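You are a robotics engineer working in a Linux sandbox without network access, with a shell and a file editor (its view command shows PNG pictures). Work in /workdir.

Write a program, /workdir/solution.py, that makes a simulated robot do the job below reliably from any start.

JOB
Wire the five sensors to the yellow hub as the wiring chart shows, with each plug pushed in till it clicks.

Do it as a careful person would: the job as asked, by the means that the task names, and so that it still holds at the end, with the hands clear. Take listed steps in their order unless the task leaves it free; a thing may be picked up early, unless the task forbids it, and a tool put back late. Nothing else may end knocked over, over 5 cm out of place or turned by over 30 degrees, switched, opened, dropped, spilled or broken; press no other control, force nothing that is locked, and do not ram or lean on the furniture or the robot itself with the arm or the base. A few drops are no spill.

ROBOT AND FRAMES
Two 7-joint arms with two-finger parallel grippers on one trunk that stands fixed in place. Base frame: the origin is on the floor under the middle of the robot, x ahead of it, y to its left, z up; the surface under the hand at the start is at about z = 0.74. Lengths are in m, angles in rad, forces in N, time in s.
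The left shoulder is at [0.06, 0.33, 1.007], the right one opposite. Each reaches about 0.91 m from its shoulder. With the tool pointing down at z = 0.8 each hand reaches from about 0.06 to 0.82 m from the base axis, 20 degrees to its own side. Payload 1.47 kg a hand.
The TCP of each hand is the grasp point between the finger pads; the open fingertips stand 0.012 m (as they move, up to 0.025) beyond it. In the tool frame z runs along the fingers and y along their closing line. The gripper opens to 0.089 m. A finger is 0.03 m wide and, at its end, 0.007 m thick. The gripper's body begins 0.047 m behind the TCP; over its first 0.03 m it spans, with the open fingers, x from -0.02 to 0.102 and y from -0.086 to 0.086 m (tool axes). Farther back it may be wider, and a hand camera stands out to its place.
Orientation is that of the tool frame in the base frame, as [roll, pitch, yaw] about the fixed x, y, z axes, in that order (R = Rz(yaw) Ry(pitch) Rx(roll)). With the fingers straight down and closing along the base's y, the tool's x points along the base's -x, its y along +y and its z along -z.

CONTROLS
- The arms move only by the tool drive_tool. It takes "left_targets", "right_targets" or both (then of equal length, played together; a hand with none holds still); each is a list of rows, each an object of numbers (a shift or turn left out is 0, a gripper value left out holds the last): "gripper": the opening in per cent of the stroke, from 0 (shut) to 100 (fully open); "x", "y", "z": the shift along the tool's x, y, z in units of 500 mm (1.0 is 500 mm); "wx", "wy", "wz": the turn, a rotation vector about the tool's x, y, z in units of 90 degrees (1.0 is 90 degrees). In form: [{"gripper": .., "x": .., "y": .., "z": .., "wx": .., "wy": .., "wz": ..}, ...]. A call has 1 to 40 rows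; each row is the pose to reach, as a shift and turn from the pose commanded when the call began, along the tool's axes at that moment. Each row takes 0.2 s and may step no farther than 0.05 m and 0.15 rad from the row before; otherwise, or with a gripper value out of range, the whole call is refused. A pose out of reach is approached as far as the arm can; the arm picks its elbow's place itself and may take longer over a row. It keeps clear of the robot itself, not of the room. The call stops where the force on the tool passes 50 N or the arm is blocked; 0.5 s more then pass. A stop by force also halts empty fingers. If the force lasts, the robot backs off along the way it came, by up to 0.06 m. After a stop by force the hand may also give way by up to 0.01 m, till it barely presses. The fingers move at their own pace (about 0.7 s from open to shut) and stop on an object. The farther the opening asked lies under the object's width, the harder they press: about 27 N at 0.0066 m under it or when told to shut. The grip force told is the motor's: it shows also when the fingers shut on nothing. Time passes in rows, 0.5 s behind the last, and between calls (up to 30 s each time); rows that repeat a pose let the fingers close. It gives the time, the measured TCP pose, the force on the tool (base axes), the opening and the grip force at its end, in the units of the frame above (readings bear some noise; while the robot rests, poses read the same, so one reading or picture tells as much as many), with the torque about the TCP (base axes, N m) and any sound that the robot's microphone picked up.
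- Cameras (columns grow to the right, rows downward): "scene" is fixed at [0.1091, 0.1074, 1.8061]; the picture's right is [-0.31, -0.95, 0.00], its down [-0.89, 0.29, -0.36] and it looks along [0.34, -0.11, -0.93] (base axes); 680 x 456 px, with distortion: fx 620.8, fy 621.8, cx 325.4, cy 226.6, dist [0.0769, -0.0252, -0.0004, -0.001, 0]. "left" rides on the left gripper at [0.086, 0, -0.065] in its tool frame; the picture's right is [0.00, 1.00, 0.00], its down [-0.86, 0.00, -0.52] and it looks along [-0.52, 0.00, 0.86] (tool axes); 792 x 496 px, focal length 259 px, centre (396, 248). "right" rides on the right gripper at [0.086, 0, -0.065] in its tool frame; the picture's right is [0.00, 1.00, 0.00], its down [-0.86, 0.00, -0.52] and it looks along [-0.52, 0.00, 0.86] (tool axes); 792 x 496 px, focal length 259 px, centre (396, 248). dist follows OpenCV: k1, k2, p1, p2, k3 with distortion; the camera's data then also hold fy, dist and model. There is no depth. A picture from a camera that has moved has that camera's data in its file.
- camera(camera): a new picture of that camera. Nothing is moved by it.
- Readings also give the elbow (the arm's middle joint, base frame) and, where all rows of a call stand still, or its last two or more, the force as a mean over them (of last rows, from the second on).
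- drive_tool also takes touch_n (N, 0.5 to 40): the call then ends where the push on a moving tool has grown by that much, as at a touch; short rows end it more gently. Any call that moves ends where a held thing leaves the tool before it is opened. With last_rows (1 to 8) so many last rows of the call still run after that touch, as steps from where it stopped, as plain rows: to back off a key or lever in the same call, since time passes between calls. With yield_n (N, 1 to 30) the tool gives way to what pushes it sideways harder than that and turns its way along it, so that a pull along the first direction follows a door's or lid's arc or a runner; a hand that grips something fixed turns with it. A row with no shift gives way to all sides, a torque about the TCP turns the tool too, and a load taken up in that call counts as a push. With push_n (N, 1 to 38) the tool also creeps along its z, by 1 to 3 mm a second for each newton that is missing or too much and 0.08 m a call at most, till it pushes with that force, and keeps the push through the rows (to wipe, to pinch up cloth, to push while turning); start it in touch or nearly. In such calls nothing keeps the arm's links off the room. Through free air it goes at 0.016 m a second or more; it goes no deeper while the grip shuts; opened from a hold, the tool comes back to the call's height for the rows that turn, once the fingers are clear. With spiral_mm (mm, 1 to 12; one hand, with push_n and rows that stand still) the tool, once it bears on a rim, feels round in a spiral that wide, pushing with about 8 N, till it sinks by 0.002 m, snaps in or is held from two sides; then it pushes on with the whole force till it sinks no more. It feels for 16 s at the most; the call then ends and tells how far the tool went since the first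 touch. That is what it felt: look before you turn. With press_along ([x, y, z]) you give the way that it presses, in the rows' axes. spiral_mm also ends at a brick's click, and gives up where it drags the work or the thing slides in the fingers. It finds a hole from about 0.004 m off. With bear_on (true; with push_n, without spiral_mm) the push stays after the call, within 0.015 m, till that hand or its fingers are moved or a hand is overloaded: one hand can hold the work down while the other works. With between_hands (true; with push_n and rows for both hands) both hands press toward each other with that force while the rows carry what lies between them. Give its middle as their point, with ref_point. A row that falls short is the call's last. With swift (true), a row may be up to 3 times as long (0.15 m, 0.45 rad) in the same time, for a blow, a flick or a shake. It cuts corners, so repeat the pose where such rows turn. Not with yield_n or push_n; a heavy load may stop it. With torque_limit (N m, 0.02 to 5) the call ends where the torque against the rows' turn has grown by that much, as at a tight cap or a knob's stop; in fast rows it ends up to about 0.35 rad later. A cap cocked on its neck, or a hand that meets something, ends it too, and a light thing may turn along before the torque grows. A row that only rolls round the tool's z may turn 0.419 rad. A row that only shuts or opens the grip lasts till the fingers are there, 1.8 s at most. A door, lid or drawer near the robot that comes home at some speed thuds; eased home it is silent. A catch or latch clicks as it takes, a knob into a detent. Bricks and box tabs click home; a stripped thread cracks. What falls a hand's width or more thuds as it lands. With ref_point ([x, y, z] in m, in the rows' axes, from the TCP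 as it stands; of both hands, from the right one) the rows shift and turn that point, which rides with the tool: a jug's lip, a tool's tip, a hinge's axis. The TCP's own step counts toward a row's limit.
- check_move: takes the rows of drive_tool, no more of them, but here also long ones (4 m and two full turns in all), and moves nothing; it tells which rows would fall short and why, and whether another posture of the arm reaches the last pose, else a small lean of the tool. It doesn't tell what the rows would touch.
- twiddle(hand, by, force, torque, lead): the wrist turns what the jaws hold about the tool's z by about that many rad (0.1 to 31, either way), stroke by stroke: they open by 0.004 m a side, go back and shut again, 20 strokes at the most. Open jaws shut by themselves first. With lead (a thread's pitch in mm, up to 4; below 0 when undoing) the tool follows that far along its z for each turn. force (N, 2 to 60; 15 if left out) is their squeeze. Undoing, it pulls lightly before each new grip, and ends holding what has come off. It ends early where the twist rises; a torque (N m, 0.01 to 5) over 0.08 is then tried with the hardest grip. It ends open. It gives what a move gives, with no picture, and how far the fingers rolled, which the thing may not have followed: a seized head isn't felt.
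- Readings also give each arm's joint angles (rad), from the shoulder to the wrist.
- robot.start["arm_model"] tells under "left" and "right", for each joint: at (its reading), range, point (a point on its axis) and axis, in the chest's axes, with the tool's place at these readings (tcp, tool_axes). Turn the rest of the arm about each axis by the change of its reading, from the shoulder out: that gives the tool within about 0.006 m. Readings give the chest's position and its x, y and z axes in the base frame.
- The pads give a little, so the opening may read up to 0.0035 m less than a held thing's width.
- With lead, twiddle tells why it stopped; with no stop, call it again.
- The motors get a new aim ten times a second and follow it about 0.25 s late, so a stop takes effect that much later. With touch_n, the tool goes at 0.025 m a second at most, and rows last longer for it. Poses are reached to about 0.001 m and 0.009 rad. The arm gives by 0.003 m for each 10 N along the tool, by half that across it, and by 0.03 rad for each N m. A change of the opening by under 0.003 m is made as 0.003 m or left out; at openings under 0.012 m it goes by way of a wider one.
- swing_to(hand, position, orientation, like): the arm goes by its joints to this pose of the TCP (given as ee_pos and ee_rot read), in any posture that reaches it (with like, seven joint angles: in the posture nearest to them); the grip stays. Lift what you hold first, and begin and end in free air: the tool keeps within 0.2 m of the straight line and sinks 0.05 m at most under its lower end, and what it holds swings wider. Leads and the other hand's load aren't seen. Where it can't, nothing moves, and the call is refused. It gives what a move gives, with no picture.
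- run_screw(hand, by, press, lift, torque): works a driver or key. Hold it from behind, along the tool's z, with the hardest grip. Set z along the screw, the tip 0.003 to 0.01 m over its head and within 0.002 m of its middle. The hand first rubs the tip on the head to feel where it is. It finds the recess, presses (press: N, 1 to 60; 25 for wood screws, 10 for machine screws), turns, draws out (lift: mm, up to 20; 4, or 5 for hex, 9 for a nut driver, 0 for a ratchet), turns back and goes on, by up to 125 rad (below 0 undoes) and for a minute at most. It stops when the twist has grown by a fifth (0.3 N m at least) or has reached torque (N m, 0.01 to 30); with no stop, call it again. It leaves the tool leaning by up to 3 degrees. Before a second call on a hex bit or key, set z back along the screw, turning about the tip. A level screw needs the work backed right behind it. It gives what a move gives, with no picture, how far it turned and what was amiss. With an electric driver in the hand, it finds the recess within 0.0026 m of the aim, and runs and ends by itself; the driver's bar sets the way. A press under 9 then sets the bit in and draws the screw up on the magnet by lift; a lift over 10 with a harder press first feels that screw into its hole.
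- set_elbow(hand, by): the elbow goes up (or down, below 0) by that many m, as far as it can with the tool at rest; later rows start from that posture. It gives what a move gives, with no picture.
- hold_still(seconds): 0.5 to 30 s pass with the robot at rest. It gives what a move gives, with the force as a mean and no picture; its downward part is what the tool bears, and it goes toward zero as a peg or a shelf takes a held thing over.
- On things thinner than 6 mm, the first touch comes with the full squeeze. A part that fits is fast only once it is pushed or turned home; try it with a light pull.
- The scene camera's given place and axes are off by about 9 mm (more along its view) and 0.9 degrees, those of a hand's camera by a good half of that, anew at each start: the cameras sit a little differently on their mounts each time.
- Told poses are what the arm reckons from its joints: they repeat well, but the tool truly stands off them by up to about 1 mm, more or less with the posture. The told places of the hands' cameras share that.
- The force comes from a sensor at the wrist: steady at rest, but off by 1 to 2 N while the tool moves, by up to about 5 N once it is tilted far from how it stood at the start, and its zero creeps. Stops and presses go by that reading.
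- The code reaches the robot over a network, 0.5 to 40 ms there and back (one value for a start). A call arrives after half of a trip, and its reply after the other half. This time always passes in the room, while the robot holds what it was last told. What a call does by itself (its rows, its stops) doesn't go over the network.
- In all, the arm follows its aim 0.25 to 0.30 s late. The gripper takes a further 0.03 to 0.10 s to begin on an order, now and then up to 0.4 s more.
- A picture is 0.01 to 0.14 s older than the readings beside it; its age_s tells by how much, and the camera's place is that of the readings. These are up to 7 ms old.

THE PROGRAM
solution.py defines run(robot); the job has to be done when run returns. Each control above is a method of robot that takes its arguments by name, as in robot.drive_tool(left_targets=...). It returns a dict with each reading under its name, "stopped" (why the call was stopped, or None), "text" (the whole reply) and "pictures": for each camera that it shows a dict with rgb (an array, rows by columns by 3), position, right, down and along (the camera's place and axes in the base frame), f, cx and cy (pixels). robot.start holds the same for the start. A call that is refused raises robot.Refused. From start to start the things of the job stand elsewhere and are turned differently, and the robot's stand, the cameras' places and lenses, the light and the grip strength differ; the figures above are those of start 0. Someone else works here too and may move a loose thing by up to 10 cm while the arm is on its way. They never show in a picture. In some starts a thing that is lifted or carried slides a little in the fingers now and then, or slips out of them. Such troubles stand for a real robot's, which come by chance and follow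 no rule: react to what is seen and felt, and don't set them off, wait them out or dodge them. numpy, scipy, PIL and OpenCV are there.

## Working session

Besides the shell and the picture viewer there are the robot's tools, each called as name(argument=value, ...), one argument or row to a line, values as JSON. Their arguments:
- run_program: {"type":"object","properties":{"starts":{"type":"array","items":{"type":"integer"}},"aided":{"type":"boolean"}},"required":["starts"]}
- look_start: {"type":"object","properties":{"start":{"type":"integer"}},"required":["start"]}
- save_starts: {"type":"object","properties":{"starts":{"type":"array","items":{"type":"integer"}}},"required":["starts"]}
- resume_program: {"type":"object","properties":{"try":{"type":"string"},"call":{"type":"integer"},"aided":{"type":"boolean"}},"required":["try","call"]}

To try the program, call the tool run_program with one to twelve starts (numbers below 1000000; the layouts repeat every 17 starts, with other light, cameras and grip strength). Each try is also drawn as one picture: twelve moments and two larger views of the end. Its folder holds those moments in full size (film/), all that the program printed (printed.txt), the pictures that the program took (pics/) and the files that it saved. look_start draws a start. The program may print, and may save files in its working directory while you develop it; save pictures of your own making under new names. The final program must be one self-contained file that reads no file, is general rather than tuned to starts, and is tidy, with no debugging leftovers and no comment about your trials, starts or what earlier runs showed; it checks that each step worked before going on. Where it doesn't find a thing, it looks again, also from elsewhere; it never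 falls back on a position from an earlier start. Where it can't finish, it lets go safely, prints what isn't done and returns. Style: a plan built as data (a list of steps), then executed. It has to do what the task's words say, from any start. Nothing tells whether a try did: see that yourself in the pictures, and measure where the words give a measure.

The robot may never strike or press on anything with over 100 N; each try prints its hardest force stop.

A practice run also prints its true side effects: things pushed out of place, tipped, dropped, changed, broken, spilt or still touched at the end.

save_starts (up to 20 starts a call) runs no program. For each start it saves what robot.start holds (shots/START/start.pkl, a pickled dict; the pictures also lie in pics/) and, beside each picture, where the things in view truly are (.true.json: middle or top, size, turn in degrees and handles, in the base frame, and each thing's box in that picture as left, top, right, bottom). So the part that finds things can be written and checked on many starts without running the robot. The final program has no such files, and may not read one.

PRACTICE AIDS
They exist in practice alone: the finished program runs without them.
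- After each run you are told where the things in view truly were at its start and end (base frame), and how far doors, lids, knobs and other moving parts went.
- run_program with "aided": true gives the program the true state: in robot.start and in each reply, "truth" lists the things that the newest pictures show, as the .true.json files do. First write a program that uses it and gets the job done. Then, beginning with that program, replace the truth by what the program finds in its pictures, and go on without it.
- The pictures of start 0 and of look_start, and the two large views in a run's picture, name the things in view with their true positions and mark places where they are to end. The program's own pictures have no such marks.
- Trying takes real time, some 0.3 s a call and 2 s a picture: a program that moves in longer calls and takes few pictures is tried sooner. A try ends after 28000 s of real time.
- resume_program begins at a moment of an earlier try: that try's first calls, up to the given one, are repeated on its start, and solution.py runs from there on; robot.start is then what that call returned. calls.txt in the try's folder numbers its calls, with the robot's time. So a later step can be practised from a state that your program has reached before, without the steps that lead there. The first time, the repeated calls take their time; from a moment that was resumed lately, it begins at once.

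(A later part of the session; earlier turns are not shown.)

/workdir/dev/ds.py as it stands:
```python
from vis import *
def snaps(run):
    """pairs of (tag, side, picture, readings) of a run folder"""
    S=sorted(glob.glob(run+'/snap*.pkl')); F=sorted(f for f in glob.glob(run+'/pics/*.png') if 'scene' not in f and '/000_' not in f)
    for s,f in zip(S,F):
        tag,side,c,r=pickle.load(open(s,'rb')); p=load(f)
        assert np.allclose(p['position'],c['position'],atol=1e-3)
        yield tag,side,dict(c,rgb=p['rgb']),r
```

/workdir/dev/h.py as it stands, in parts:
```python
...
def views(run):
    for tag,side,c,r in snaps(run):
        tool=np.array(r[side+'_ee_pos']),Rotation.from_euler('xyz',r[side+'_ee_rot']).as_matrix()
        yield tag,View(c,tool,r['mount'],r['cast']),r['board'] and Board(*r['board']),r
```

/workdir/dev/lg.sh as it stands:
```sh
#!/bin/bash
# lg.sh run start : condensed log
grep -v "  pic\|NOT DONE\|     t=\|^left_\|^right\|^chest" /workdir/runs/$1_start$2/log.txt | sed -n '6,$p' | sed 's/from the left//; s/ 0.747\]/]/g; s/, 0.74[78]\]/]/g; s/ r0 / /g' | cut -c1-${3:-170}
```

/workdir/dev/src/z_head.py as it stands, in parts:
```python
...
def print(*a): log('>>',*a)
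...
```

```bash
cd /workdir/dev/src; cat e_plan.py f1_cell.py f2_survey.py
```

```text
# ---------------------------------------------------------------- choosing poses

SLANT = np.radians(60)  # of the fingers toward the plug's tip, in the grasp that can plug it in
OPENING = 0.025
LIGHT = 2 * PLUG_RADIUS - 0.00075  # closed to this, the pads carry a plug but let it turn and slide under a push
CAMERA = np.array([0.086, 0.0, -0.065])
SIGHT = unit([-0.216, 0.0, 0.976])  # through the middle of the rows that the fingers leave free
HEEL = np.array([-FINGER_HALF, 0.0, FINGER_END])  # the fingers' lowest corner in a slanted grasp


def grasp_pose(plug, slant, flipped=False, depth=None):
    """The grasp whose lowest corner is depth under the plug's axis; flipped puts the camera at the cable's end."""
    sign, heading, rise = np.where(flipped, -1.0, 1.0), bearing(plug.way), np.arcsin(plug.way[..., 2])
    axes = frame(heading + np.pi * flipped, sign * (slant + rise))
    depth = np.interp(slant, [0, 0.4], [0.002, 0.005]) if depth is None else depth
    corner = plug.at(0.035 - 0.005 * slant / SLANT) + np.asarray(depth)[..., None] * frame(heading, rise)[..., 2]
    return corner - apply(axes, HEEL * np.stack([sign, sign, np.abs(sign)], -1)), axes


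def in_tool(plug, place, axes):
    """The plug in tool axes, once the fingers have centred it."""
    return Plug((plug.tip - place) @ axes * [1, 0, 1], unit(plug.way @ axes * [1, 0, 1]))


def seat_pose(held, tip, heading):
    """The pose that stands a held plug upright with its tip at the given place."""
    axes = frame(heading, np.arctan2(held.way[2], held.way[0]) - np.pi / 2)
    return tip - apply(axes, held.tip), axes


FLAT_PLUG = Plug(np.zeros(3), level(0.0))
USUAL_HOLD = in_tool(FLAT_PLUG, *grasp_pose(FLAT_PLUG, SLANT, depth=PLUG_RADIUS))


def crowding(gaps, least, ample):
    """A cost that grows as gaps shrink below ample, and is infinite below least."""
    return np.where(gaps < least, np.inf, np.clip((ample - gaps) / (ample - least), 0, None) ** 2)


@dataclass
class Choices:
    """Postures with their costs, and which of the poses asked for each one reaches."""
    index: np.ndarray
    q: np.ndarray
    cost: np.ndarray

    def __len__(self):
        return len(self.cost)


def choices(arm, places, axes, costs, balls):
    usable = np.flatnonzero(np.isfinite(costs))
    if not len(usable):
        return Choices(usable, np.zeros((0, 7)), np.zeros(0))
    index, q, strain = arm.chain.postures(places[usable], axes[usable])
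    cost = costs[usable[index]] + strain + crowding(arm_clearance(arm.chain, q, balls), 0.005, 0.04)
    keep = np.isfinite(cost) & (strain < 2.5)
    return Choices(usable[index[keep]], q[keep], cost[keep])


def effort(a, b, free_roll=4.0):
    """The cost of going from each of the postures a to each of the postures b; long rolls would wind up a cable."""
    roll = np.abs(a[:, None, 6] - b[:, 6])
    return 0.25 * roll + 2 * np.maximum(roll - free_roll, 0) + 0.1 * np.abs(a[:, None, :6] - b[:, :6]).sum(2)


def viewpoints(arm, target, distance, heading, lean, balls, freedom):
    """Postures from which the arm's camera sees a target, the cheaper the nearer to the given heading and lean."""
    headings, leans = grid(HEADINGS[::2] + heading, np.radians([0, -10, -20, -30, 10]) + lean).T
    axes = frame(headings, leans)
    places = target - apply(axes, CAMERA + distance * SIGHT)
    costs = (wrap(headings - heading) / freedom) ** 2 + ((leans - lean) / 0.4) ** 2
    near = costs < 4
    costs[near] += crowding(clearance(places[near], axes[near], STROKE, balls), 0.025, 0.05)
    return choices(arm, places, axes, np.where(near, costs, np.inf), balls)


def seatings(arm, top, held, source, balls):
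    """Postures that push a held plug home, the cheaper the more the hand keeps out of a cable coming from source."""
    places, axes = seat_pose(held, top - SEATED_DEPTH * UP, HEADINGS)
    costs = 2 * crowding(clearance(places, axes, OPENING, balls), 0.002, 0.015)
    return choices(arm, places + 0.03 * UP, axes, costs + 0.5 * (1 + np.cos(HEADINGS - bearing(source - top))), balls)


def slanted_grasps(arm, plugs, costs, seats, balls):
    """Slanted grasps of any of the plugs; their costs include the best seating that may follow."""
    places, axes = grasp_pose(plugs, SLANT)
    costs = costs + crowding(clearance(places, axes, OPENING, balls), 0.002, 0.01) + (0 if len(seats) else np.inf)
    found = choices(arm, places, axes, costs, balls)
    if len(found):
        found.cost += (effort(found.q, seats.q) + seats.cost).min(1)
    return found


def flat_plugs(middles, headings):
    way = level(headings)
    return Plug(middles * [1, 1, 0] + (TABLE + PLUG_RADIUS) * UP + 0.028 * way, way)


def stages(board, lead, plug, litter):
    """Ways for the plug to lie on the table beside the board, with the costs of bringing it there. A lead that
    is in no socket swings round as a whole, so it is turned less and kept farther from the table's edge."""
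    nearest, turning = (-0.16, 0.4) if lead.sockets else (-0.12, 0.8)
    cells = grid(spread(nearest, 0.04, 0.04), np.outer([1, -1], spread(0.23, 0.41, 0.03)).ravel(), HEADINGS[::2])
    poses = cells[:, None] + grid([-0.013, 0, 0.013], [-0.01, 0, 0.01], [0])
    laid = flat_plugs(board.world(poses * [1, 1, 0]), poses[..., 2])
    costs = 4 * np.linalg.norm(laid.middle - plug.middle, axis=-1) + turning * np.abs(wrap(poses[..., 2] - bearing(plug.way)))
    costs += crowding(np.minimum(board.gap(laid.tip), board.gap(laid.at(0.08))), 0.015, 0.04)
    if len(litter):
        spots = KDTree(litter[:, :2])
        gaps = [spots.query(laid.at(s)[..., :2])[0] - room for s, room in ((0.01, 0.011), (0.03, 0.018), (0.05, 0.018))]
        costs += np.minimum(2 * crowding(np.min(gaps, 0), 0, 0.015), 4)
    for socket in lead.sockets:
        costs += crowding(0.34 - np.linalg.norm((laid.at(0.1) - board.socket(socket))[..., :2], axis=-1), 0, 0.08)
    best = np.arange(len(cells)), costs.argmin(1)
    keep = np.argsort(costs[best])[:600]
    return laid[best][keep], costs[best][keep]


def overturned(plug, stage, loose):
    """A stage turned farther where the plug is to be let go, since its cable springs back."""
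    heading = bearing(stage.way)
    return flat_plugs(stage.middle, heading + loose * np.clip(2 * wrap(heading - bearing(plug.way)), -0.7, 0.7))


@dataclass
class Route:
    """How a plug gets into the slanted grasp: at once, or by way of a stage where it is laid down."""
    cost: float
    arm: Arm
    plug: Plug
    q: np.ndarray
    slant: float = SLANT
    flipped: bool = False
    stage: Plug = None
    stage_q: np.ndarray = None
    taker: Arm = None

    def resembles(self, other):
        if (self.arm, self.flipped, self.stage is None) != (other.arm, other.flipped, other.stage is None):
            return False
        return np.linalg.norm((self.stage or self.plug).at(0.06) - (other.stage or other.plug).at(0.06)) < 0.03


def routes(arms, board, lead, plug, socket, balls, litter):
    """The best routes of each kind for bringing a plug to a socket."""
    laid, lay_costs = stages(board, lead, plug, litter)
    slants, flips = grid(np.radians([0, 20, 40, 55]), [0, 1]).T
    places, axes = grasp_pose(plug, slants, flips)
    full, shallow = (2 * crowding(clearance(places + lift * UP, axes, OPENING, balls), -0.001, 0.005) for lift in (0, 0.004))
    costs = 1.0 + 3 * flips + 0.2 * slants + np.minimum(full, shallow + 1.5 + 3 * slants)
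    picks = [choices(arm, places, axes, costs, balls) for arm in arms]
    for taker in arms:
        seats = seatings(taker, board.socket(socket), USUAL_HOLD, plug.at(0.12), balls)
        if plug.flat and plug.gaps(litter).min(initial=1) > 0.021:
            found = slanted_grasps(taker, plug[None], 0.0, seats, balls)
            yield from (Route(cost, taker, plug, q) for q, cost in zip(found.q, found.cost))
        takes = slanted_grasps(taker, laid, lay_costs, seats, balls)
        for arm, pick in zip(arms, picks):
            if len(takes) and len(pick):
                take, grasp = grid(np.argsort(takes.cost)[:40], np.argsort(pick.cost)[:4]).T
                slant, flipped = slants[pick.index[grasp]], flips[pick.index[grasp]]
                stage = overturned(plug, laid[takes.index[take]], (flipped > 0) | (arm is not taker))
                places, axes = grasp_pose(stage, slant, flipped)
                costs = takes.cost[take] + pick.cost[grasp] + crowding(clearance(places, axes, OPENING, balls), 0.002, 0.01)
                lays = choices(arm, places, axes, costs + 3 * (arm is not taker), balls)
                for k, q, cost in zip(lays.index, lays.q, lays.cost):
                    cost += effort(pick.q[grasp[[k]]], q[None], 2.0)[0, 0]
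                    if arm is taker and not flipped[k]:
                        cost += 2 * max(0, abs(q[6] - takes.q[take[k], 6]) - 1.5)
                    yield Route(cost, arm, plug, pick.q[grasp[k]], slant[k], bool(flipped[k]), stage[k], q, taker)


# ---------------------------------------------------------------- moving about

class Cell:
    """The robot with what it knows of the things."""

    def __init__(self, robot):
        self.robot = robot
        self.readings = dict(robot.start)
        self.arms = [Arm(robot, side, self.readings) for side in ("left", "right")]
        self.board = None
        self.chart = np.zeros((0, 4))
        self.leads = []

    def obstacles(self, but=None):
        plugs = [plug for lead in self.leads for plug in lead.loose if plug is not but]
        plugs += [self.board.seated(s) for lead in self.leads for s in lead.sockets]
        fixed = [self.board.balls()] if self.board else []
        return np.vstack(fixed + [self.chart] + [plug.balls() for plug in plugs])

    def canopy(self):
        """The obstacles with the room that cables take up over their sockets."""
        arches = [[*(self.board.socket(s) + 0.07 * UP), 0.04] for lead in self.leads for s in lead.sockets]
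        return np.vstack([self.obstacles()] + arches)

    def park(self, arm):
        place = np.array([[0.36, 0.42 * arm.sign, 1.08]])
        self.swing_over(arm, arm.chain.solve(place, frame([0.0], 0.0), arm.chain.REST)[0][0])

    def make_room(self, arm):
        other = self.arms[arm is self.arms[0]]
        if other.place[1] * other.sign < 0.38 or other.place[2] < 1.0:
            self.park(other)

    def travel(self, arm, q):
        self.make_room(arm)
        self.swing_over(arm, q)

    def swing_over(self, arm, q):
        """Take the empty hand to a posture by the lowest way that is clear: up, across and down."""
        ends, balls, ways = np.array([arm.joints, q]), self.canopy(), []
        places, axes, _, _ = arm.chain.forward(ends)
        for height in (0.87, 0.92, 0.97, 1.02, 1.07, 1.12):
            low = places[:, 2] < height - 0.005
            tops, high = arm.chain.within_reach(np.maximum(places, [-np.inf, -np.inf, height]), axes, ends)
            between = np.linspace(*np.where(low[:, None], high, ends), 20)
            path, tools, _, _ = arm.chain.forward(between[1:-1])
            gap = min(clearance(path, tools, STROKE, balls).min(), path[:, 2].min() - TABLE - 0.06,
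                      arm_clearance(arm.chain, between[1:-1], balls).min())
            ways.append((min(gap, 0.025), -height, low, tops[0], between[-1]))
            if gap > 0.025:
                break
        _, _, low, top, above = max(ways, key=lambda way: way[:2])
        if low[0]:
            arm.shift(top - places[0])
        arm.swing(above)
        if low[1]:
            arm.go((places[1], axes[1]))

    def snap(self, arm):
        picture = self.robot.camera(camera=arm.side)["pictures"][arm.side]
        return View(picture, (arm.place, arm.axes), arm.mount, arm.cast)

    def look(self, arms, target, distance, heading, lean=0.0, freedom=0.6):
        """A picture of a target by whichever of the arms gets there most easily, and that arm."""
        best, balls = (np.inf,), self.canopy()
        for arm in arms:
            found = viewpoints(arm, target, distance, heading, lean, balls, freedom)
            if len(found):
                costs = found.cost + effort(arm.joints[None], found.q)[0] + 3 * max(0, -arm.sign * target[1])
                best = min(best, (costs.min(), arm, found.q[costs.argmin()]), key=lambda option: option[0])
        if np.isinf(best[0]):
            raise Trouble(f"no hand can look at {np.round(target, 2)}")
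        _, arm, q = best
        self.travel(arm, q)
        return self.snap(arm), arm

    def look_twice(self, target, distance, heading):
        """Two pictures of a target from places side by side."""
        view, arm = self.look(self.arms, target, distance, heading, freedom=1.2)
        places, axes = arm.place + np.outer([0.12, -0.12], arm.axes[:, 1]), np.array([arm.axes] * 2)
        q, strain = arm.chain.solve(places, axes, arm.joints)
        costs = strain + 2 * crowding(clearance(places, axes, STROKE, self.canopy()), 0.02, 0.05)
        if np.isinf(costs.min()):
            raise Trouble("there is no room for a second view")
        arm.drive((places[costs.argmin()], arm.axes))
        return [view, self.snap(arm)]

    def carry(self, arm, held, q, goal, height):
        """Bring the held plug to a pose, no lower than height on the way, turning the way that posture q needs."""
        (heading, lean), (last_heading, last_lean) = angles(arm.axes), angles(goal[1])
        yaw = arm.chain.yaw_between(arm.joints, q)
        yaw += wrap(last_heading - heading - yaw)
        start, end = arm.place + arm.axes @ held.middle, goal[0] + goal[1] @ held.middle
        shares = np.linspace(0, 1, int(max(abs(yaw) / 0.3, np.linalg.norm(end - start) / 0.04)) + 3)
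        axes = frame(heading + yaw * shares, lean + (last_lean - lean) * shares)
        places = start + (end - start) * shares[:, None] - axes @ held.middle
        places[:, 2] = np.maximum(places[:, 2], height - (axes @ held.tip)[:, 2])
        places, _ = arm.chain.within_reach(places, axes, np.linspace(arm.joints, q, len(places)))
        arm.go(*zip(places, axes), goal)


# ---------------------------------------------------------------- taking stock

class Survey(Cell):
    """The steps that find the things."""

    def __init__(self, robot):
        super().__init__(robot)
        self.chart_view, self.board_views, self.ports = None, [], None

    def find_board(self, attempt):
        if attempt:
            target = np.array([0.62, 0.2 * (-1) ** attempt, TABLE])
            views = [self.look(self.arms, target, 0.48, np.pi, np.radians(-20))[0]]
        else:
            views = [View(self.robot.start["pictures"][arm.side], neutral=arm.cast) for arm in self.arms]
        self.board = rough_board(views)
        if self.board is None:
            raise Trouble("the yellow hub is not in sight")

    def find_chart(self, attempt):
        target = self.board.world([0.18, (0, 0.08, -0.08)[attempt % 3], 0.87])
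        self.chart_view, _ = self.look(self.arms, target, 0.39 + 0.01 * attempt, np.pi + self.board.yaw, np.radians(-45))
        pose = chart_pose(self.chart_view, self.board)
        if pose is None:
            raise Trouble("the chart is not in sight")
        self.chart, self.sheet = chart_balls(pose), pose

    def measure_board(self, attempt):
        """Find the board exactly, and with it how the two hand cameras sit."""
        views = []
        for arm in self.arms:
            arm.grip(STROKE)
            target = self.board.world([-0.09, (0.02 + 0.02 * attempt) * arm.sign, 0.76])
            views.append([self.look([arm], target, distance, np.pi + self.board.yaw + arm.sign * heading, lean)[0]
                          for distance, heading, lean in ((0.25, 0.17, 0.0), (0.26, 1.3, 0.09), (0.17, 0.52, -0.26))])
        self.board = rough_board([own[0] for own in views]) or self.board
        result = calibrate(views, self.board)
        if result is None:
            raise Trouble("the board's labels do not show clearly")
        self.board, (self.arms[0].mount, self.arms[1].mount) = result
        self.board_views += views[0] + views[1]

    def read_chart(self, attempt):
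        if attempt:
            self.find_chart(attempt)
        self.ports = chart_ports(self.chart_view, self.sheet, self.board_views, self.board)
        if self.ports is None:
            raise Trouble("the chart does not read clearly")

    def find_leads(self, attempt):
        x, y = ((-0.1, 0.38), (0.0, 0.3), (-0.15, 0.5), (-0.2, 0.28))[attempt % 4]
        for arm in self.arms[::-1]:
            view, _ = self.look([arm], self.board.world([x, y * arm.sign, TABLE]), 0.38, np.pi, freedom=0.4)
            for lead in leads_in(view, self.board):
                own_side = self.board.local(lead.loose[0].tip)[1] * arm.sign > 0
                if own_side and all(abs(wrap(lead.hue - other.hue)) > 0.25 for other in self.leads):
                    self.leads.append(lead)
        if len(self.leads) < len(self.ports):
            raise Trouble(f"only {len(self.leads)} leads are in sight")

    def rescan(self, target, distance, heading):
        """Look at a place and bring up to date what is known of the leads; returns those of which a loose plug shows."""
        views, seen = self.look_twice(target, distance, heading), []
        for lead in self.leads:
            lead.spots = covered_spots(views, lead.hue, self.board)
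            if len(lead.sockets) < 2:
                plugs = plugs_in_space(views, lead.hue, self.board, [self.board.seated(s) for s in lead.sockets])
                if plugs:
                    lead.loose = plugs[:2 - len(lead.sockets)]
                    seen.append(lead)
        return seen

    def find(self, lead):
        """Find a loose plug of the lead: where one was last seen, else all around the board."""
        last = np.mean([plug.at(0.06) for plug in lead.loose], axis=0) * [1, 1, 0] + TABLE * UP
        side = np.sign(self.board.local(last)[1])
        around = [(-0.08, 0.15 * side), (0.08, 0.2 * side), (-0.1, 0.38 * side), (-0.08, -0.15 * side),
                  (0.08, -0.2 * side), (-0.22, 0.2 * side), (-0.1, -0.38 * side)]
        for target in [last] + [self.board.world([x, y, TABLE]) for x, y in around]:
            try:
                if lead in self.rescan(target, 0.32, np.pi):
                    return
            except Trouble as trouble:
                print(trouble)
        raise Trouble("no loose plug of the lead is in sight")
```

```bash
cd /workdir/dev/src; cat f3_wiring.py g_run.py z_head.py
```

```text
# ---------------------------------------------------------------- handling plugs

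def tap_pattern():
    """Offsets along and across the heading at which to feel for a hole, the likeliest first."""
    i, j = grid(np.arange(-4, 5), np.arange(-3, 4)).T
    offsets = 0.0011 * np.column_stack([i + j % 2 / 2, j * np.sqrt(0.75)])
    return offsets[np.argsort(np.hypot(offsets[:, 0] / 1.4, offsets[:, 1]), kind="stable")[:31]]


class Insertion:
    """A held plug on its way into a socket."""

    def __init__(self, arm, heading, held, top):
        self.arm, self.heading, self.held, self.top = arm, heading, held, top
        self.since = len(arm.sounds)
        self.lean = angles(seat_pose(held, top, heading)[1])[1]
        self.zero = self.aim = None

    @property
    def tip(self):
        return self.arm.place + self.arm.axes @ self.held.tip

    @property
    def clicked(self):
        return self.arm.heard("snap", self.since)

    def press(self, load, rock=0.0):
        """One step toward pushing down with this load; the tip is held on its line, which gives way to side force."""
        force, tip, axes = self.arm.read("force") - self.zero, self.tip, frame(self.heading, self.lean + rock)
        self.aim += 0.00012 * np.clip(force[:2], -4, 4)
        goal = np.r_[tip[:2] + 1.4 * (self.aim - tip[:2]), tip[2] - 0.00045 * np.clip(load - force[2], -7, 4.5)]
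        self.arm.drive((goal - axes @ self.held.tip, axes))
        if not self.arm.holds_plug:
            raise Trouble("the plug has left the fingers")

    def find_hole(self):
        """Come down on the socket and tap around on its rim till the plug's nose sinks in."""
        self.arm.go(seat_pose(self.held, self.top + 0.005 * UP, self.heading), step=0.012)
        self.zero = self.arm.read("force")
        if not self.arm.shift(-0.015 * UP, step=0.0012, touch_n=2.5):
            raise Trouble("the plug met no socket")
        self.aim, rim = self.tip[:2], self.tip[2]
        for load in (4, 6):
            self.press(load)
        moves = np.diff(tap_pattern(), axis=0) @ level(self.heading + np.array([0, np.pi / 2]))
        for move in moves:
            if self.tip[2] < rim - 0.0015 or self.tip[2] < self.top[2] - 0.005:
                self.aim = self.tip[:2]
                return
            rim = max(rim, self.tip[2])
            self.arm.shift(0.005 * UP, move + 0.005 * UP, move + 0.005 * UP, move + 0.002 * UP, move)
        raise Trouble("the plug did not find the hole")

    def push_home(self):
        pushes = [(load, 0) for load in (8, 11, 14, 17, 19, 21, 21, 21)] + [(20, rock) for rock in (-2, -4, 0, 2, 4, 0)]
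        for load, rock in pushes:
            self.press(load, np.radians(rock))
            if self.clicked:
                return
        raise Trouble("the plug did not click")

    def run(self):
        try:
            self.find_hole()
            self.push_home()
        finally:
            if self.aim is not None and self.arm.holds_plug:
                for load in (4, 1) if self.clicked else (10, 4, 0, -3):
                    self.press(load)
            if not self.clicked:
                self.arm.shift(0.025 * UP, step=0.005)


@dataclass
class Wire:
    """One line of the chart: its two sockets, the side of the board whose lead is to join them, and that lead."""
    sockets: tuple
    side: int
    lead: Lead = None
    tried: list = field(default_factory=list)


class Wiring(Survey):
    """The steps that move plugs."""

    def litter(self, lead, plug):
        """The covered spots of the table, without the plug's own."""
        own = lead.spots[plug.gaps(lead.spots, 0.1) > 0.0125]
        return np.vstack([own] + [other.spots for other in self.leads if other is not lead])

    def best_route(self, wire, socket):
        """The cheapest route, with those made dearer that are like ones tried in vain."""
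        def cost(route):
            return route.cost + 8 * self.board.gap(route.plug.middle) + sum(map(route.resembles, wire.tried))

        lead = wire.lead
        options = [route for plug in lead.loose for route in routes(
            self.arms, self.board, lead, plug, socket, self.obstacles(but=plug), self.litter(lead, plug))]
        route = min(options, key=cost, default=None)
        if route is None or np.isinf(route.cost):
            raise Trouble("no hand can get at the plug")
        wire.tried.append(replace(route, plug=replace(route.plug)))
        return route

    def pick_up(self, lead, route):
        """Take the plug in the light grip, or firmly where the fingers cannot get down far enough for that."""
        arm, plug, (place, axes) = route.arm, route.plug, grasp_pose(route.plug, route.slant, route.flipped)
        near = place + 0.04 * UP - 0.03 * axes[:, 2]
        self.travel(arm, arm.chain.within_reach(near[None], axes[None], route.q)[1][0])
        seen = closer_look(self.snap(arm), lead.hue, plug)
        if seen is None:
            raise Trouble("the plug is not where it was seen")
        plug.move_to(seen)
        place, axes = grasp_pose(plug, route.slant, route.flipped)
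        arm.go((place + 0.016 * UP, axes), opening=OPENING, step=0.012)
        if arm.drive((place, axes), step=0.002, touch_n=3):
            arm.shift(0.0005 * UP)
        for opening in (LIGHT, 0):
            arm.grip(opening)
            if arm.holds_plug:
                return in_tool(plug, arm.place, arm.axes)
        raise Trouble("the fingers did not close on the plug")

    def lay_down(self, arm, held, plug, stage, q, slant, flipped=False):
        """Carry the held plug to a stage and set it on the table there."""
        axes = grasp_pose(stage, slant, flipped)[1]
        start, place = arm.place + arm.axes @ held.middle, stage.middle - axes @ held.middle
        across = self.board.gap(np.linspace(start, stage.middle, 20)).min() < 0.015
        self.carry(arm, held, q, (place + 0.01 * UP, axes), 0.85 if across else TABLE + 0.03)
        arm.drive((place - 0.0005 * UP, axes), step=0.003, touch_n=4)
        plug.move_to(stage)

    def settle(self, arm, plug, slant):
        """Tilt the lightly closed fingers to the slanted grasp, slide them down to the table and shut them.
        That lays the plug flat, so it is known how it lies in the hand."""
        if arm.read("gripper_force") > 8:
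            arm.grip(LIGHT)
        if slant < SLANT:
            arm.go(*[grasp_pose(plug, tilt) for tilt in spread(slant, SLANT, 0.1)[1:]])
        if not arm.shift(-0.008 * UP, step=0.001, touch_n=4):
            raise Trouble("the fingers did not come down on the table")
        table = (arm.place + arm.axes @ HEEL)[2]
        arm.grip(0)
        if not arm.holds_plug:
            raise Trouble("the plug slid out of the fingers")
        return in_tool(Plug(plug.tip + np.clip(table - TABLE, -0.002, 0.002) * UP, plug.way), arm.place, arm.axes)

    def take(self, wire, socket):
        """Get a plug of the wire's lead into the slanted grasp of a hand that can reach the socket."""
        for _ in range(3):
            self.find(wire.lead)
            route = self.best_route(wire, socket)
            arm, plug, held = route.arm, route.plug, self.pick_up(wire.lead, route)
            if route.stage is not None:
                self.lay_down(arm, held, plug, route.stage, route.stage_q, route.slant, route.flipped)
            if route.stage is None or (route.taker is arm and not route.flipped):
                return arm, plug, self.settle(arm, plug, route.slant)
            self.let_go(arm)
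        raise Trouble("the plug does not come to lie within reach")

    def let_go(self, arm):
        arm.grip(OPENING)
        arm.shift(0.03 * UP - 0.05 * arm.axes[:, 2], step=0.02)

    def hover(self, arm, lead, plug, held, socket):
        """Bring the plug over the socket and look at both. Returns the heading, the hold and the socket's top."""
        top = self.board.socket(socket)
        seats = seatings(arm, top, held, plug.at(0.12), self.obstacles(but=plug))
        if not len(seats):
            raise Trouble("the hand cannot stand the plug over its socket")
        best = (effort(arm.joints[None], seats.q)[0] + seats.cost).argmin()
        heading = HEADINGS[seats.index[best]]
        height = 0.86 if any(other.sockets for other in self.leads) else 0.82
        self.carry(arm, held, seats.q[best], seat_pose(held, top + 0.045 * UP, heading), height)
        view = self.snap(arm)
        held, hole = held_plug(view, lead.hue, held), socket_hole(view, top)
        if held is None or not 0.02 < (held.tip - HEEL) @ held.way < 0.039:
            raise Trouble("the plug does not sit right in the fingers")
        return heading, held, top if hole is None else (top + hole) / 2

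    def put_back(self, arm, held, plug):
        """Lay a plug that would not go in where it was taken from."""
        place, axes = grasp_pose(plug, SLANT)
        _, q, _ = arm.chain.postures(place[None], axes[None])
        if len(q):
            self.lay_down(arm, held, plug, plug, q[effort(arm.joints[None], q)[0].argmin()], SLANT)

    def plug_in(self, wire, end, attempt):
        lead, socket = wire.lead, wire.sockets[end]
        try:
            arm, plug, held = self.take(wire, socket)
            try:
                Insertion(arm, *self.hover(arm, lead, plug, held, socket)).run()
            except Trouble:
                if arm.holds_plug:
                    self.put_back(arm, held, plug)
                raise
            lead.sockets.append(socket)
            wire.tried.clear()
            lead.loose = [other for other in lead.loose if other is not plug] or [plug]
        finally:
            for arm in self.arms:
                if arm.place[2] < 0.9:
                    self.let_go(arm)

    def choose_lead(self, wire, attempt):
        """The unused lead nearest to the board, if possible on the wire's side of it."""
        def cost(lead):
            y = np.mean([self.board.local(plug.middle)[1] for plug in lead.loose])
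            return abs(y) + (y * wire.side < 0)

        wire.lead = min((lead for lead in self.leads if not lead.sockets), key=cost)

    def clear_hands(self, attempt):
        for arm in self.arms:
            self.park(arm)


# ---------------------------------------------------------------- the plan

@dataclass
class Step:
    """What to do, and how often to try; the action raises Trouble when its check fails."""
    what: str
    action: callable
    arguments: tuple = ()
    tries: int = 4


def survey_plan(job):
    return [Step("find the board", job.find_board), Step("find the chart", job.find_chart),
            Step("measure the board", job.measure_board), Step("read the chart", job.read_chart),
            Step("find the leads", job.find_leads)]


def wiring_plan(job):
    """The chart's lines from the middle of the board outward, each served by a lead from its own side."""
    on_left = sum(job.board.local(lead.loose[0].middle)[1] > 0 for lead in job.leads)
    pairs = sorted(enumerate(job.ports), key=lambda pair: -SOCKETS[list(pair), 1].sum())
    sides = [1 if k < on_left else -1 for k in range(len(pairs))]
    wires = [Wire(tuple(sorted(pair, key=lambda s: -side * SOCKETS[s, 1])), side) for pair, side in zip(pairs, sides)]
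    steps = []
    for wire in sorted(wires, key=lambda wire: abs(SOCKETS[list(wire.sockets), 1].sum())):
        names = [f"sensor {s + 1} from the left" if s < 5 else f"port {s - 4}" for s in wire.sockets]
        steps.append(Step(f"choose a lead from {names[0]} to {names[1]}", job.choose_lead, (wire,)))
        steps += [Step(f"plug it into {name}", job.plug_in, (wire, end), tries=6) for end, name in enumerate(names)]
    return steps + [Step("clear the hands", job.clear_hands)]


def execute(plan):
    """Do the steps in turn; returns those that are not done."""
    for number, step in enumerate(plan):
        for attempt in range(step.tries):
            try:
                step.action(*step.arguments, attempt)
                print(f"done: {step.what}")
                break
            except Trouble as trouble:
                print(f"{step.what}: {trouble}")
        else:
            return plan[number:]
    return []


def run(robot):
    job = Wiring(robot)
    undone = execute(survey_plan(job)) or execute(wiring_plan(job))
    for step in undone:
        print(f"NOT DONE: {step.what}")
import time, pickle, traceback
np.set_printoptions(linewidth=220,suppress=True,precision=3)
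_log=open('log.txt','w')
def log(*a): _log.write(' '.join(map(str,a))+'\n'); _log.flush()
T0=time.time(); NS=[0]
_snap=Cell.snap
def snap(s,arm):
    import sys
    rep=s.robot.camera(camera=arm.side); NS[0]+=1; f=sys._getframe(1); tag=f.f_code.co_name+'<'+f.f_back.f_code.co_name
    if 'truth' in rep: s.readings['truth']=rep['truth']
    log(f"  pic {NS[0]} t={s.readings['clock']:.0f} wall={time.time()-T0:.0f}",tag,arm.side,arm.place,np.degrees(angles(arm.axes)).round(),'q',np.round(arm.joints,1))
    extra=dict(mount=arm.mount,cast=arm.cast,board=s.board and (s.board.x,s.board.y,s.board.yaw))
    pickle.dump((tag,arm.side,{k:v for k,v in rep['pictures'][arm.side].items() if k!='rgb'},{k:v for k,v in s.readings.items() if k not in('pictures','text','arm_model')}|extra),open(f'snap{NS[0]:03d}.pkl','wb'))
    return View(rep['pictures'][arm.side],(arm.place,arm.axes),arm.mount,arm.cast)
Cell.snap=snap
def print(*a): log('>>',*a)
NAMES=dict(yellow=-83,orange=-48,green=-145,purple=66.6,blue=126)
JOB=[None]
def cname(hue): return min(NAMES,key=lambda n:abs(wrap(hue-np.radians(NAMES[n]))))
def tplugs(name=None): return [t for t in JOB[0].readings.get('truth',[]) if t['name'].endswith('plug') and (name is None or t['name'].startswith(name))]
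def tnear(p):
    T=tplugs()
    return min(T,key=lambda t:np.linalg.norm(t['centre']-p)) if T else None
def ps(p): return f"[{p.at(0.0235)} h{np.degrees(bearing(p.way))%360:.0f} r{np.degrees(np.arcsin(p.way[2])):.0f} m{p.match:.2f}]"
def ts(t): return t and f"<{t['name'][:2]} {t['centre']} h{(t['yaw']-90)%360:.0f} t{t['tilt']}>"
_init=Cell.__init__
def init(s,robot): _init(s,robot); JOB[0]=s
Cell.__init__=init
NC=[0]; VERB=[None]
_call=Arm.call
def call(a,control,**k):
    r=_call(a,control,**k); NC[0]+=1
    st=r.get('stopped'); short='short' in r['text'] and 'short of' 
    if VERB[0]:
        top,heading,held=VERB[0]; B=np.column_stack([level(heading),level(heading+np.pi/2),UP]); tip=a.place+a.axes@held.tip; t=tnear(tip+0.0235*UP)
        tr=t and f"true {np.round((np.array(t['centre'])-0.0235*UP-top)@B*1e3)} tilt {t['tilt']}"
        opts={n:v for n,v in k.items() if n in('touch_n','yield_n','push_n','spiral_mm')}
        log(f"     t={r['clock']:.1f} {opts} tip {np.round((tip-top)@B*1e3,1)} {tr} lean {np.degrees(angles(a.axes)[1]):.1f} F {np.round(a.read('force')@B,1)} gf {a.read('gripper_force')} {r.get('heard') or ''} {(st or '')[:150] if 'spiral_mm' in k else ''}")
    elif r.get('heard') or (st and 'touch_n' not in k): log('     !!',control,r.get('heard'),st)
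    a.last=r
    return r
Arm.call=call
_go=Arm.go
def go(a,*poses,**k):
    try: _go(a,*poses,**k)
    except Trouble:
        log('     SHORT',a.place,poses[-1][0],np.degrees(angles(a.axes)),np.degrees(angles(poses[-1][1])),np.round(a.joints,2),a.last['text'][:500]); raise
Arm.go=go
def wrapm(cls,name,before=None,after=None):
    f=getattr(cls,name)
    def g(s,*a,**k):
        if before: before(s,*a,**k)
        r=f(s,*a,**k)
        if after: after(s,r,*a,**k)
        return r
    g.__name__=name; setattr(cls,name,g)
wrapm(Survey,'find',after=lambda s,r,lead:log('  found',cname(lead.hue),*[ps(p)+str(ts(tnear(p.at(0.0235)))) for p in lead.loose],len(lead.spots)))
wrapm(Wiring,'best_route',after=lambda s,r,lead,k:log(f'  route to {k}: cost {r.cost:.1f} {r.arm.side} slant {np.degrees(r.slant):.0f} flip {r.flipped}',ps(r.plug),r.stage and ('stage '+ps(r.stage)+' '+r.taker.side)))
def _closed(s,held,arm,plug,slant):
    p=Plug(arm.place+arm.axes@held.tip,arm.axes@held.way); t=tnear(p.at(0.0235)); B=np.column_stack([level(bearing(p.way)),level(bearing(p.way)+np.pi/2),UP])
    log(f"  closed w={arm.read('width')} gf={arm.read('gripper_force')}  z {p.tip[2]:.4f}",t and (t['name'][:2],t['tilt']),t and np.round((t['centre']-p.at(0.0235))@B*1e3,1))
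wrapm(Wiring,'settle',after=_closed); wrapm(Wiring,'pick_up',after=lambda s,r,lead,route:route.stage and _closed(s,r,route.arm,0,0))
def _hov(s,r,arm,lead,plug,held,socket):
    heading,h2,top=r; B=np.column_stack([level(heading),level(heading+np.pi/2),UP])
    log(f"  hover socket {socket} heading {np.degrees(heading):.0f} slide {(held.tip-h2.tip)@held.way*1e3:.1f} hole {(top-s.board.socket(socket))@B*1e3}")
wrapm(Wiring,'hover',after=_hov)
_ins=Insertion.run
def insert(s):
    VERB[0]=s.top,s.heading,s.held
    n=NC[0]; t=tnear(s.tip)
    try: _ins(s)
    finally:
        VERB[0]=None; B=np.column_stack([level(s.heading),level(s.heading+np.pi/2)])
        log('  insert calls',NC[0]-n,'tilt',t and t['tilt'],'aim',s.aim is not None and np.round((s.aim-s.top[:2])@B[:2]*1e3,1),f"t={s.arm.readings['clock']:.0f}")
Insertion.run=insert
_run=run
def run(robot):
    try: _run(robot)
    except Exception: log(traceback.format_exc())
    log('END',JOB[0].readings['clock'],[(cname(l.hue),l.sockets) for l in JOB[0].leads])
    robot.camera(camera='scene')
```

```bash
cd /workdir; cat runs/019_start14/log.txt | cut -c1-220; echo ------; dev/lg.sh 019 3 200 | head -60
```

```text
>> done: find the board
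  pic 1 t=5 wall=8 look<find_chart right [ 0.68  -0.146  1.095] [178. -45.] q [ 0.6  0.1 -0.3  1.9 -0.5  0.5 -2.4]
>> done: find the chart
  pic 2 t=14 wall=22 look<measure_board left [ 0.602 -0.13   0.939] [-172.  -20.] q [ 0.9  0.7 -0.2  1.2 -0.1  1.  -2.2]
  pic 3 t=16 wall=25 look<measure_board left [ 0.629 -0.047  0.934] [-87.  15.] q [ 0.6  0.7 -0.1  1.2  0.3  1.1 -1.2]
  pic 4 t=18 wall=29 look<measure_board left [ 0.634 -0.124  0.872] [-152.  -25.] q [ 0.9  1.  -0.3  0.9 -0.2  1.1 -1.8]
  pic 5 t=25 wall=39 look<measure_board right [ 0.663 -0.172  0.939] [169.  -0.] q [ 0.4  0.6 -0.2  1.4  0.1  1.2 -2.7]
  pic 6 t=27 wall=43 look<measure_board right [ 0.643 -0.211  0.945] [104.   5.] q [ 0.4  0.5 -0.3  1.5  0.2  1.2 -1.8]
  pic 7 t=29 wall=46 look<measure_board right [ 0.65  -0.178  0.87 ] [148. -15.] q [ 0.5  0.5 -0.2  1.8 -0.1  0.7 -2.2]
>> done: measure the board
>> read the chart: the chart does not read clearly
  pic 8 t=32 wall=50 look<find_chart right [ 0.694 -0.07   1.099] [180. -45.] q [ 0.6  0.2 -0.2  1.7 -0.5  0.6 -2.3]
>> read the chart: the chart does not read clearly
  pic 9 t=35 wall=54 look<find_chart right [ 0.685 -0.231  1.105] [-180.  -45.] q [ 0.4  0.  -0.2  2.  -0.3  0.4 -2.7]
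>> read the chart: the chart does not read clearly
  pic 10 t=38 wall=60 look<find_chart right [ 0.676 -0.15   1.111] [180. -45.] q [ 0.5  0.1 -0.2  1.9 -0.5  0.5 -2.5]
>> read the chart: the chart does not read clearly
>> NOT DONE: read the chart
>> NOT DONE: find the leads
END 38.0 []
------
>> done: choose a lead from port 2 to sensor 4 
  found green [[0.63  0.329] h182 m0.89]<gr [0.632, 0.329] h182 t88> [[0.633 0.283] h183 m0.89]<gr [0.634, 0.284,] h183 t90> 189
  route to 6: cost 4.6 left slant 0 flip False [[0.633 0.283] h183 m0.89] stage [[0.584 0.246] h240 m1.00] left
  closed w=0.0148 gf=21.5  z 0.7475 ('gr', 90) [-0.3  0.6 -0.5]
  closed w=0.0156 gf=25.5  z 0.7495 ('gr', 90) [ 5.  -2.5 -2.5]
  hover socket 6 heading 240 slide -3.6 hole [-0.346 -0.2    0.   ]
  insert calls 39 tilt 8 aim [-0.5  0.1] t=128
>> plug it into port 2: the plug did not find the hole
  found green [[0.573 0.247] h202 m0.90]<gr [0.572, 0.248] h202 t90> [[0.602 0.331] h138 m0.82]<gr [0.602, 0.331] h139 t90> 210
  route to 6: cost 3.3 left slant 0 flip False [[0.602 0.331] h138 m0.82] stage [[0.599 0.414] h120 m1.00] left
  closed w=0.0148 gf=21.8  z 0.7475 ('gr', 90) [-1.4  0.2 -0.5]
  closed w=0.0148 gf=20.8  z 0.7477 ('gr', 90) [ 0.3  0.3 -0.7]
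  hover socket 6 heading 240 slide 0.0 hole [-0.62  -0.127  0.   ]
  insert calls 19 tilt 3 aim [-0.9  0.5] t=197
>> done: plug it into port 2
  found green [[0.504 0.283] h170 m0.87]<gr [0.504, 0.283] h169 t90> 65
>> plug it into sensor 4 : no hand can get at the plug
  found green [[0.503 0.283] h169 m0.82]<gr [0.504, 0.283] h169 t90> 71
>> plug it into sensor 4 : no hand can get at the plug
  found green [[0.503 0.283] h168 m0.82]<gr [0.504, 0.283] h169 t90> 77
>> plug it into sensor 4 : no hand can get at the plug
  found green [[0.504 0.283] h169 m0.80]<gr [0.504, 0.283] h169 t90> 87
>> plug it into sensor 4 : no hand can get at the plug
  found green [[0.503 0.283] h169 m0.82]<gr [0.504, 0.283] h169 t90> 85
>> plug it into sensor 4 : no hand can get at the plug
  found green [[0.503 0.282] h169 m0.82]<gr [0.504, 0.283] h169 t90> 85
>> plug it into sensor 4 : no hand can get at the plug
END 235.1 [('purple', []), ('blue', []), ('orange', []), ('yellow', []), ('green', [np.int64(6)])]
```

```bash
cd /workdir; ls runs/019_start14 runs/019_start14/pics runs/019_start3 | head -100; cat dev/h.py; cat dev/t_dry.py; cat dev/vis.py
```

```text
runs/019_start14:
calls.txt
film
film.png
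log.txt
pics
printed.txt
snap001.pkl
snap002.pkl
snap003.pkl
snap004.pkl
snap005.pkl
snap006.pkl
snap007.pkl
snap008.pkl
snap009.pkl
snap010.pkl
solution.py

runs/019_start14/pics:
000_left.json
000_left.png
000_right.json
000_right.png
000_scene.json
000_scene.png
004_right.json
004_right.png
009_left.json
009_left.png
012_left.json
012_left.png
014_left.json
014_left.png
019_right.json
019_right.png
022_right.json
022_right.png
024_right.json
024_right.png
026_right.json
026_right.png
029_right.json
029_right.png
031_right.json
031_right.png
032_scene.json
032_scene.png

runs/019_start3:
calls.txt
film
film.png
log.txt
pics
printed.txt
snap001.pkl
snap002.pkl
snap003.pkl
snap004.pkl
snap005.pkl
snap006.pkl
snap007.pkl
snap008.pkl
snap009.pkl
snap010.pkl
snap011.pkl
snap012.pkl
snap013.pkl
snap014.pkl
snap015.pkl
snap016.pkl
snap017.pkl
snap018.pkl
snap019.pkl
snap020.pkl
snap021.pkl
snap022.pkl
snap023.pkl
snap024.pkl
snap025.pkl
snap026.pkl
snap027.pkl
snap028.pkl
snap029.pkl
solution.py
import pickle,json,time,os,glob,sys
for _f in sorted(glob.glob('/workdir/dev/src/[a-g]*_*.py')): exec(compile(open(_f).read(),_f,'exec'))
np.set_printoptions(linewidth=220,suppress=True,precision=3)
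import vis
def truth(i):
    T={}
    for n in ('scene','left','right'):
        for t in json.load(open(f'/workdir/shots/{i%17}/pics/000_{n}.true.json'))['things']: T[(t['name'],tuple(t['centre']))]=t
    return list(T.values())
BOARDS={0:(.545,-.05),1:(.595,0),2:(.595,-.15),3:(.695,0),4:(.595,0),5:(.595,-.05),6:(.695,0),7:(.595,0),8:(.695,0),9:(.645,-.1),10:(.645,-.15),11:(.545,-.05),12:(.695,-.1),13:(.595,-.1),14:(.745,-.15),15:(.695,-.1),16:(.595,-.1)}
from ds import snaps
HUES=dict(yellow=-83,orange=-48,green=-145,purple=66.6,blue=126)
def num(run): return int(run.split('start')[1])
def runs(n): return sorted(glob.glob(f'/workdir/runs/{n}_start*'),key=num)
def views(run):
    for tag,side,c,r in snaps(run):
        tool=np.array(r[side+'_ee_pos']),Rotation.from_euler('xyz',r[side+'_ee_rot']).as_matrix()
        yield tag,View(c,tool,r['mount'],r['cast']),r['board'] and Board(*r['board']),r
from h import *
class R: pass
for r in runs('013'):
    V=list(views(r)); i=num(r)%17
    rb=R(); rb.start=pickle.load(open(f'../shots/{i}/start.pkl','rb')); c=Wiring(rb); t=time.time()
    c.board=V[-1][2]; c.chart=chart_balls(chart_pose(V[0][1],c.board)); c.ports=[7,5,9,6,8]
    for k,(_,v,_,_) in enumerate(V[-2:]):
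        for l in leads_in(v,c.board):
            if (c.board.local(l.loose[0].tip)[1]>0)==k: c.leads.append(l); l.spots=covered_spots([v],l.hue,c.board)
    out=[]; t=time.time()
    for s in wiring_plan(c):
        if s.action==c.choose_lead:
            w=s.arguments[0]; c.choose_lead(w,0)
            try:
                x=c.best_route(w,w.sockets[0]); out.append(f"{w.sockets}{x.arm.side[0]}{x.cost:.1f}"+(f"(s{np.degrees(x.slant):.0f} f{int(x.flipped)} {x.taker.side[0]} h{np.degrees(bearing(x.stage.way))%360:.0f} d{np.linalg.norm(x.stage.middle-x.plug.middle):.2f})" if x.stage else ''))
            except Trouble as e: out.append(str(e))
            w.lead.sockets=list(w.sockets); w.lead.loose=[]; w.lead.spots=w.lead.spots[:0]
    print(i,*out,f'{time.time()-t:.0f}s')
import numpy as np, cv2, json, pickle, glob
def load(path):
    d=json.load(open(path[:-4]+'.json'))
    for k in ('position','right','down','along'): d[k]=np.array(d[k])
    d['rgb']=cv2.imread(path)[...,::-1].copy()
    return d
def proj(c,P):
    q=np.asarray(P,float)-c['position']
    z=q@c['along']
    return np.stack([c['cx']+c['f']*(q@c['right'])/z,c['cy']+c['f']*(q@c['down'])/z],-1)
def ray(c,uv):
    uv=np.asarray(uv,float)
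    return c['along']+((uv[...,0]-c['cx'])/c['f'])[...,None]*c['right']+((uv[...,1]-c['cy'])/c['f'])[...,None]*c['down']
def onz(c,uv,z):
    d=ray(c,uv); return c['position']+d*((z-c['position'][2])/d[...,2])[...,None]
def tri(obs):
    A=np.zeros((3,3));b=np.zeros(3)
    for c,uv in obs:
        d=ray(c,uv);d/=np.linalg.norm(d);M=np.eye(3)-np.outer(d,d);A+=M;b+=M@c['position']
    P=np.linalg.solve(A,b)
    return P,[np.round(proj(c,P)-uv,1) for c,uv in obs]
def plane(c,o,ex,ey,w,h,s):
    u,v=np.meshgrid((np.arange(int(w/s))+.5)*s-w/2,(np.arange(int(h/s))+.5)*s-h/2)
    P=np.array(o)+u[...,None]*np.array(ex)+v[...,None]*np.array(ey)
    uv=proj(c,P).astype(np.float32)
    return cv2.remap(c['rgb'],uv[...,0],uv[...,1],cv2.INTER_CUBIC)
def save(n,rgb): cv2.imwrite('/workdir/tmp/'+n+'.png',np.ascontiguousarray(rgb[...,::-1]))
def grid(ims,n):
    ims=list(ims); h=max(i.shape[0] for i in ims); w=max(i.shape[1] for i in ims)
    ims=[np.pad(i,((0,h-i.shape[0]),(0,w-i.shape[1]),(0,0))) for i in ims]
    while len(ims)%n: ims.append(np.zeros_like(ims[0]))
    return np.vstack([np.hstack(ims[k:k+n]) for k in range(0,len(ims),n)])
```

View /workdir/runs/019_start14/pics/004_right.png

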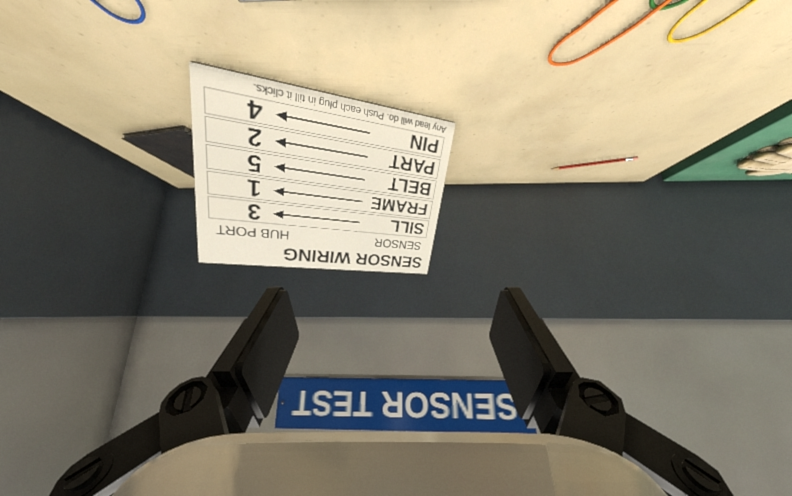

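```bash
cd /workdir/dev; cat ds.py; cat > t_c14.py <<'E'
from h import *
V=list(views('/workdir/runs/019_start14'))
board=V[-1][2]; print(board)
mounts={}
for tag,v,b,r in V: 
    print(tag, r['mount'])
E
python3 t_c14.py
```

```text
from vis import *
def snaps(run):
    """pairs of (tag, side, picture, readings) of a run folder"""
    S=sorted(glob.glob(run+'/snap*.pkl')); F=sorted(f for f in glob.glob(run+'/pics/*.png') if 'scene' not in f and '/000_' not in f)
    for s,f in zip(S,F):
        tag,side,c,r=pickle.load(open(s,'rb')); p=load(f)
        assert np.allclose(p['position'],c['position'],atol=1e-3)
        yield tag,side,dict(c,rgb=p['rgb']),r
Board(x=np.float64(0.7436238480087353), y=np.float64(-0.14962291459167823), yaw=np.float64(-0.0007176683425157977))
look<find_chart [0. 0. 0. 0. 0. 0.]
look<measure_board [0. 0. 0. 0. 0. 0.]
look<measure_board [0. 0. 0. 0. 0. 0.]
look<measure_board [0. 0. 0. 0. 0. 0.]
look<measure_board [0. 0. 0. 0. 0. 0.]
look<measure_board [0. 0. 0. 0. 0. 0.]
look<measure_board [0. 0. 0. 0. 0. 0.]
look<find_chart [ 0.001  0.011 -0.005  0.001 -0.002 -0.001]
look<find_chart [ 0.001  0.011 -0.005  0.001 -0.002 -0.001]
look<find_chart [ 0.001  0.011 -0.005  0.001 -0.002 -0.001]
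```

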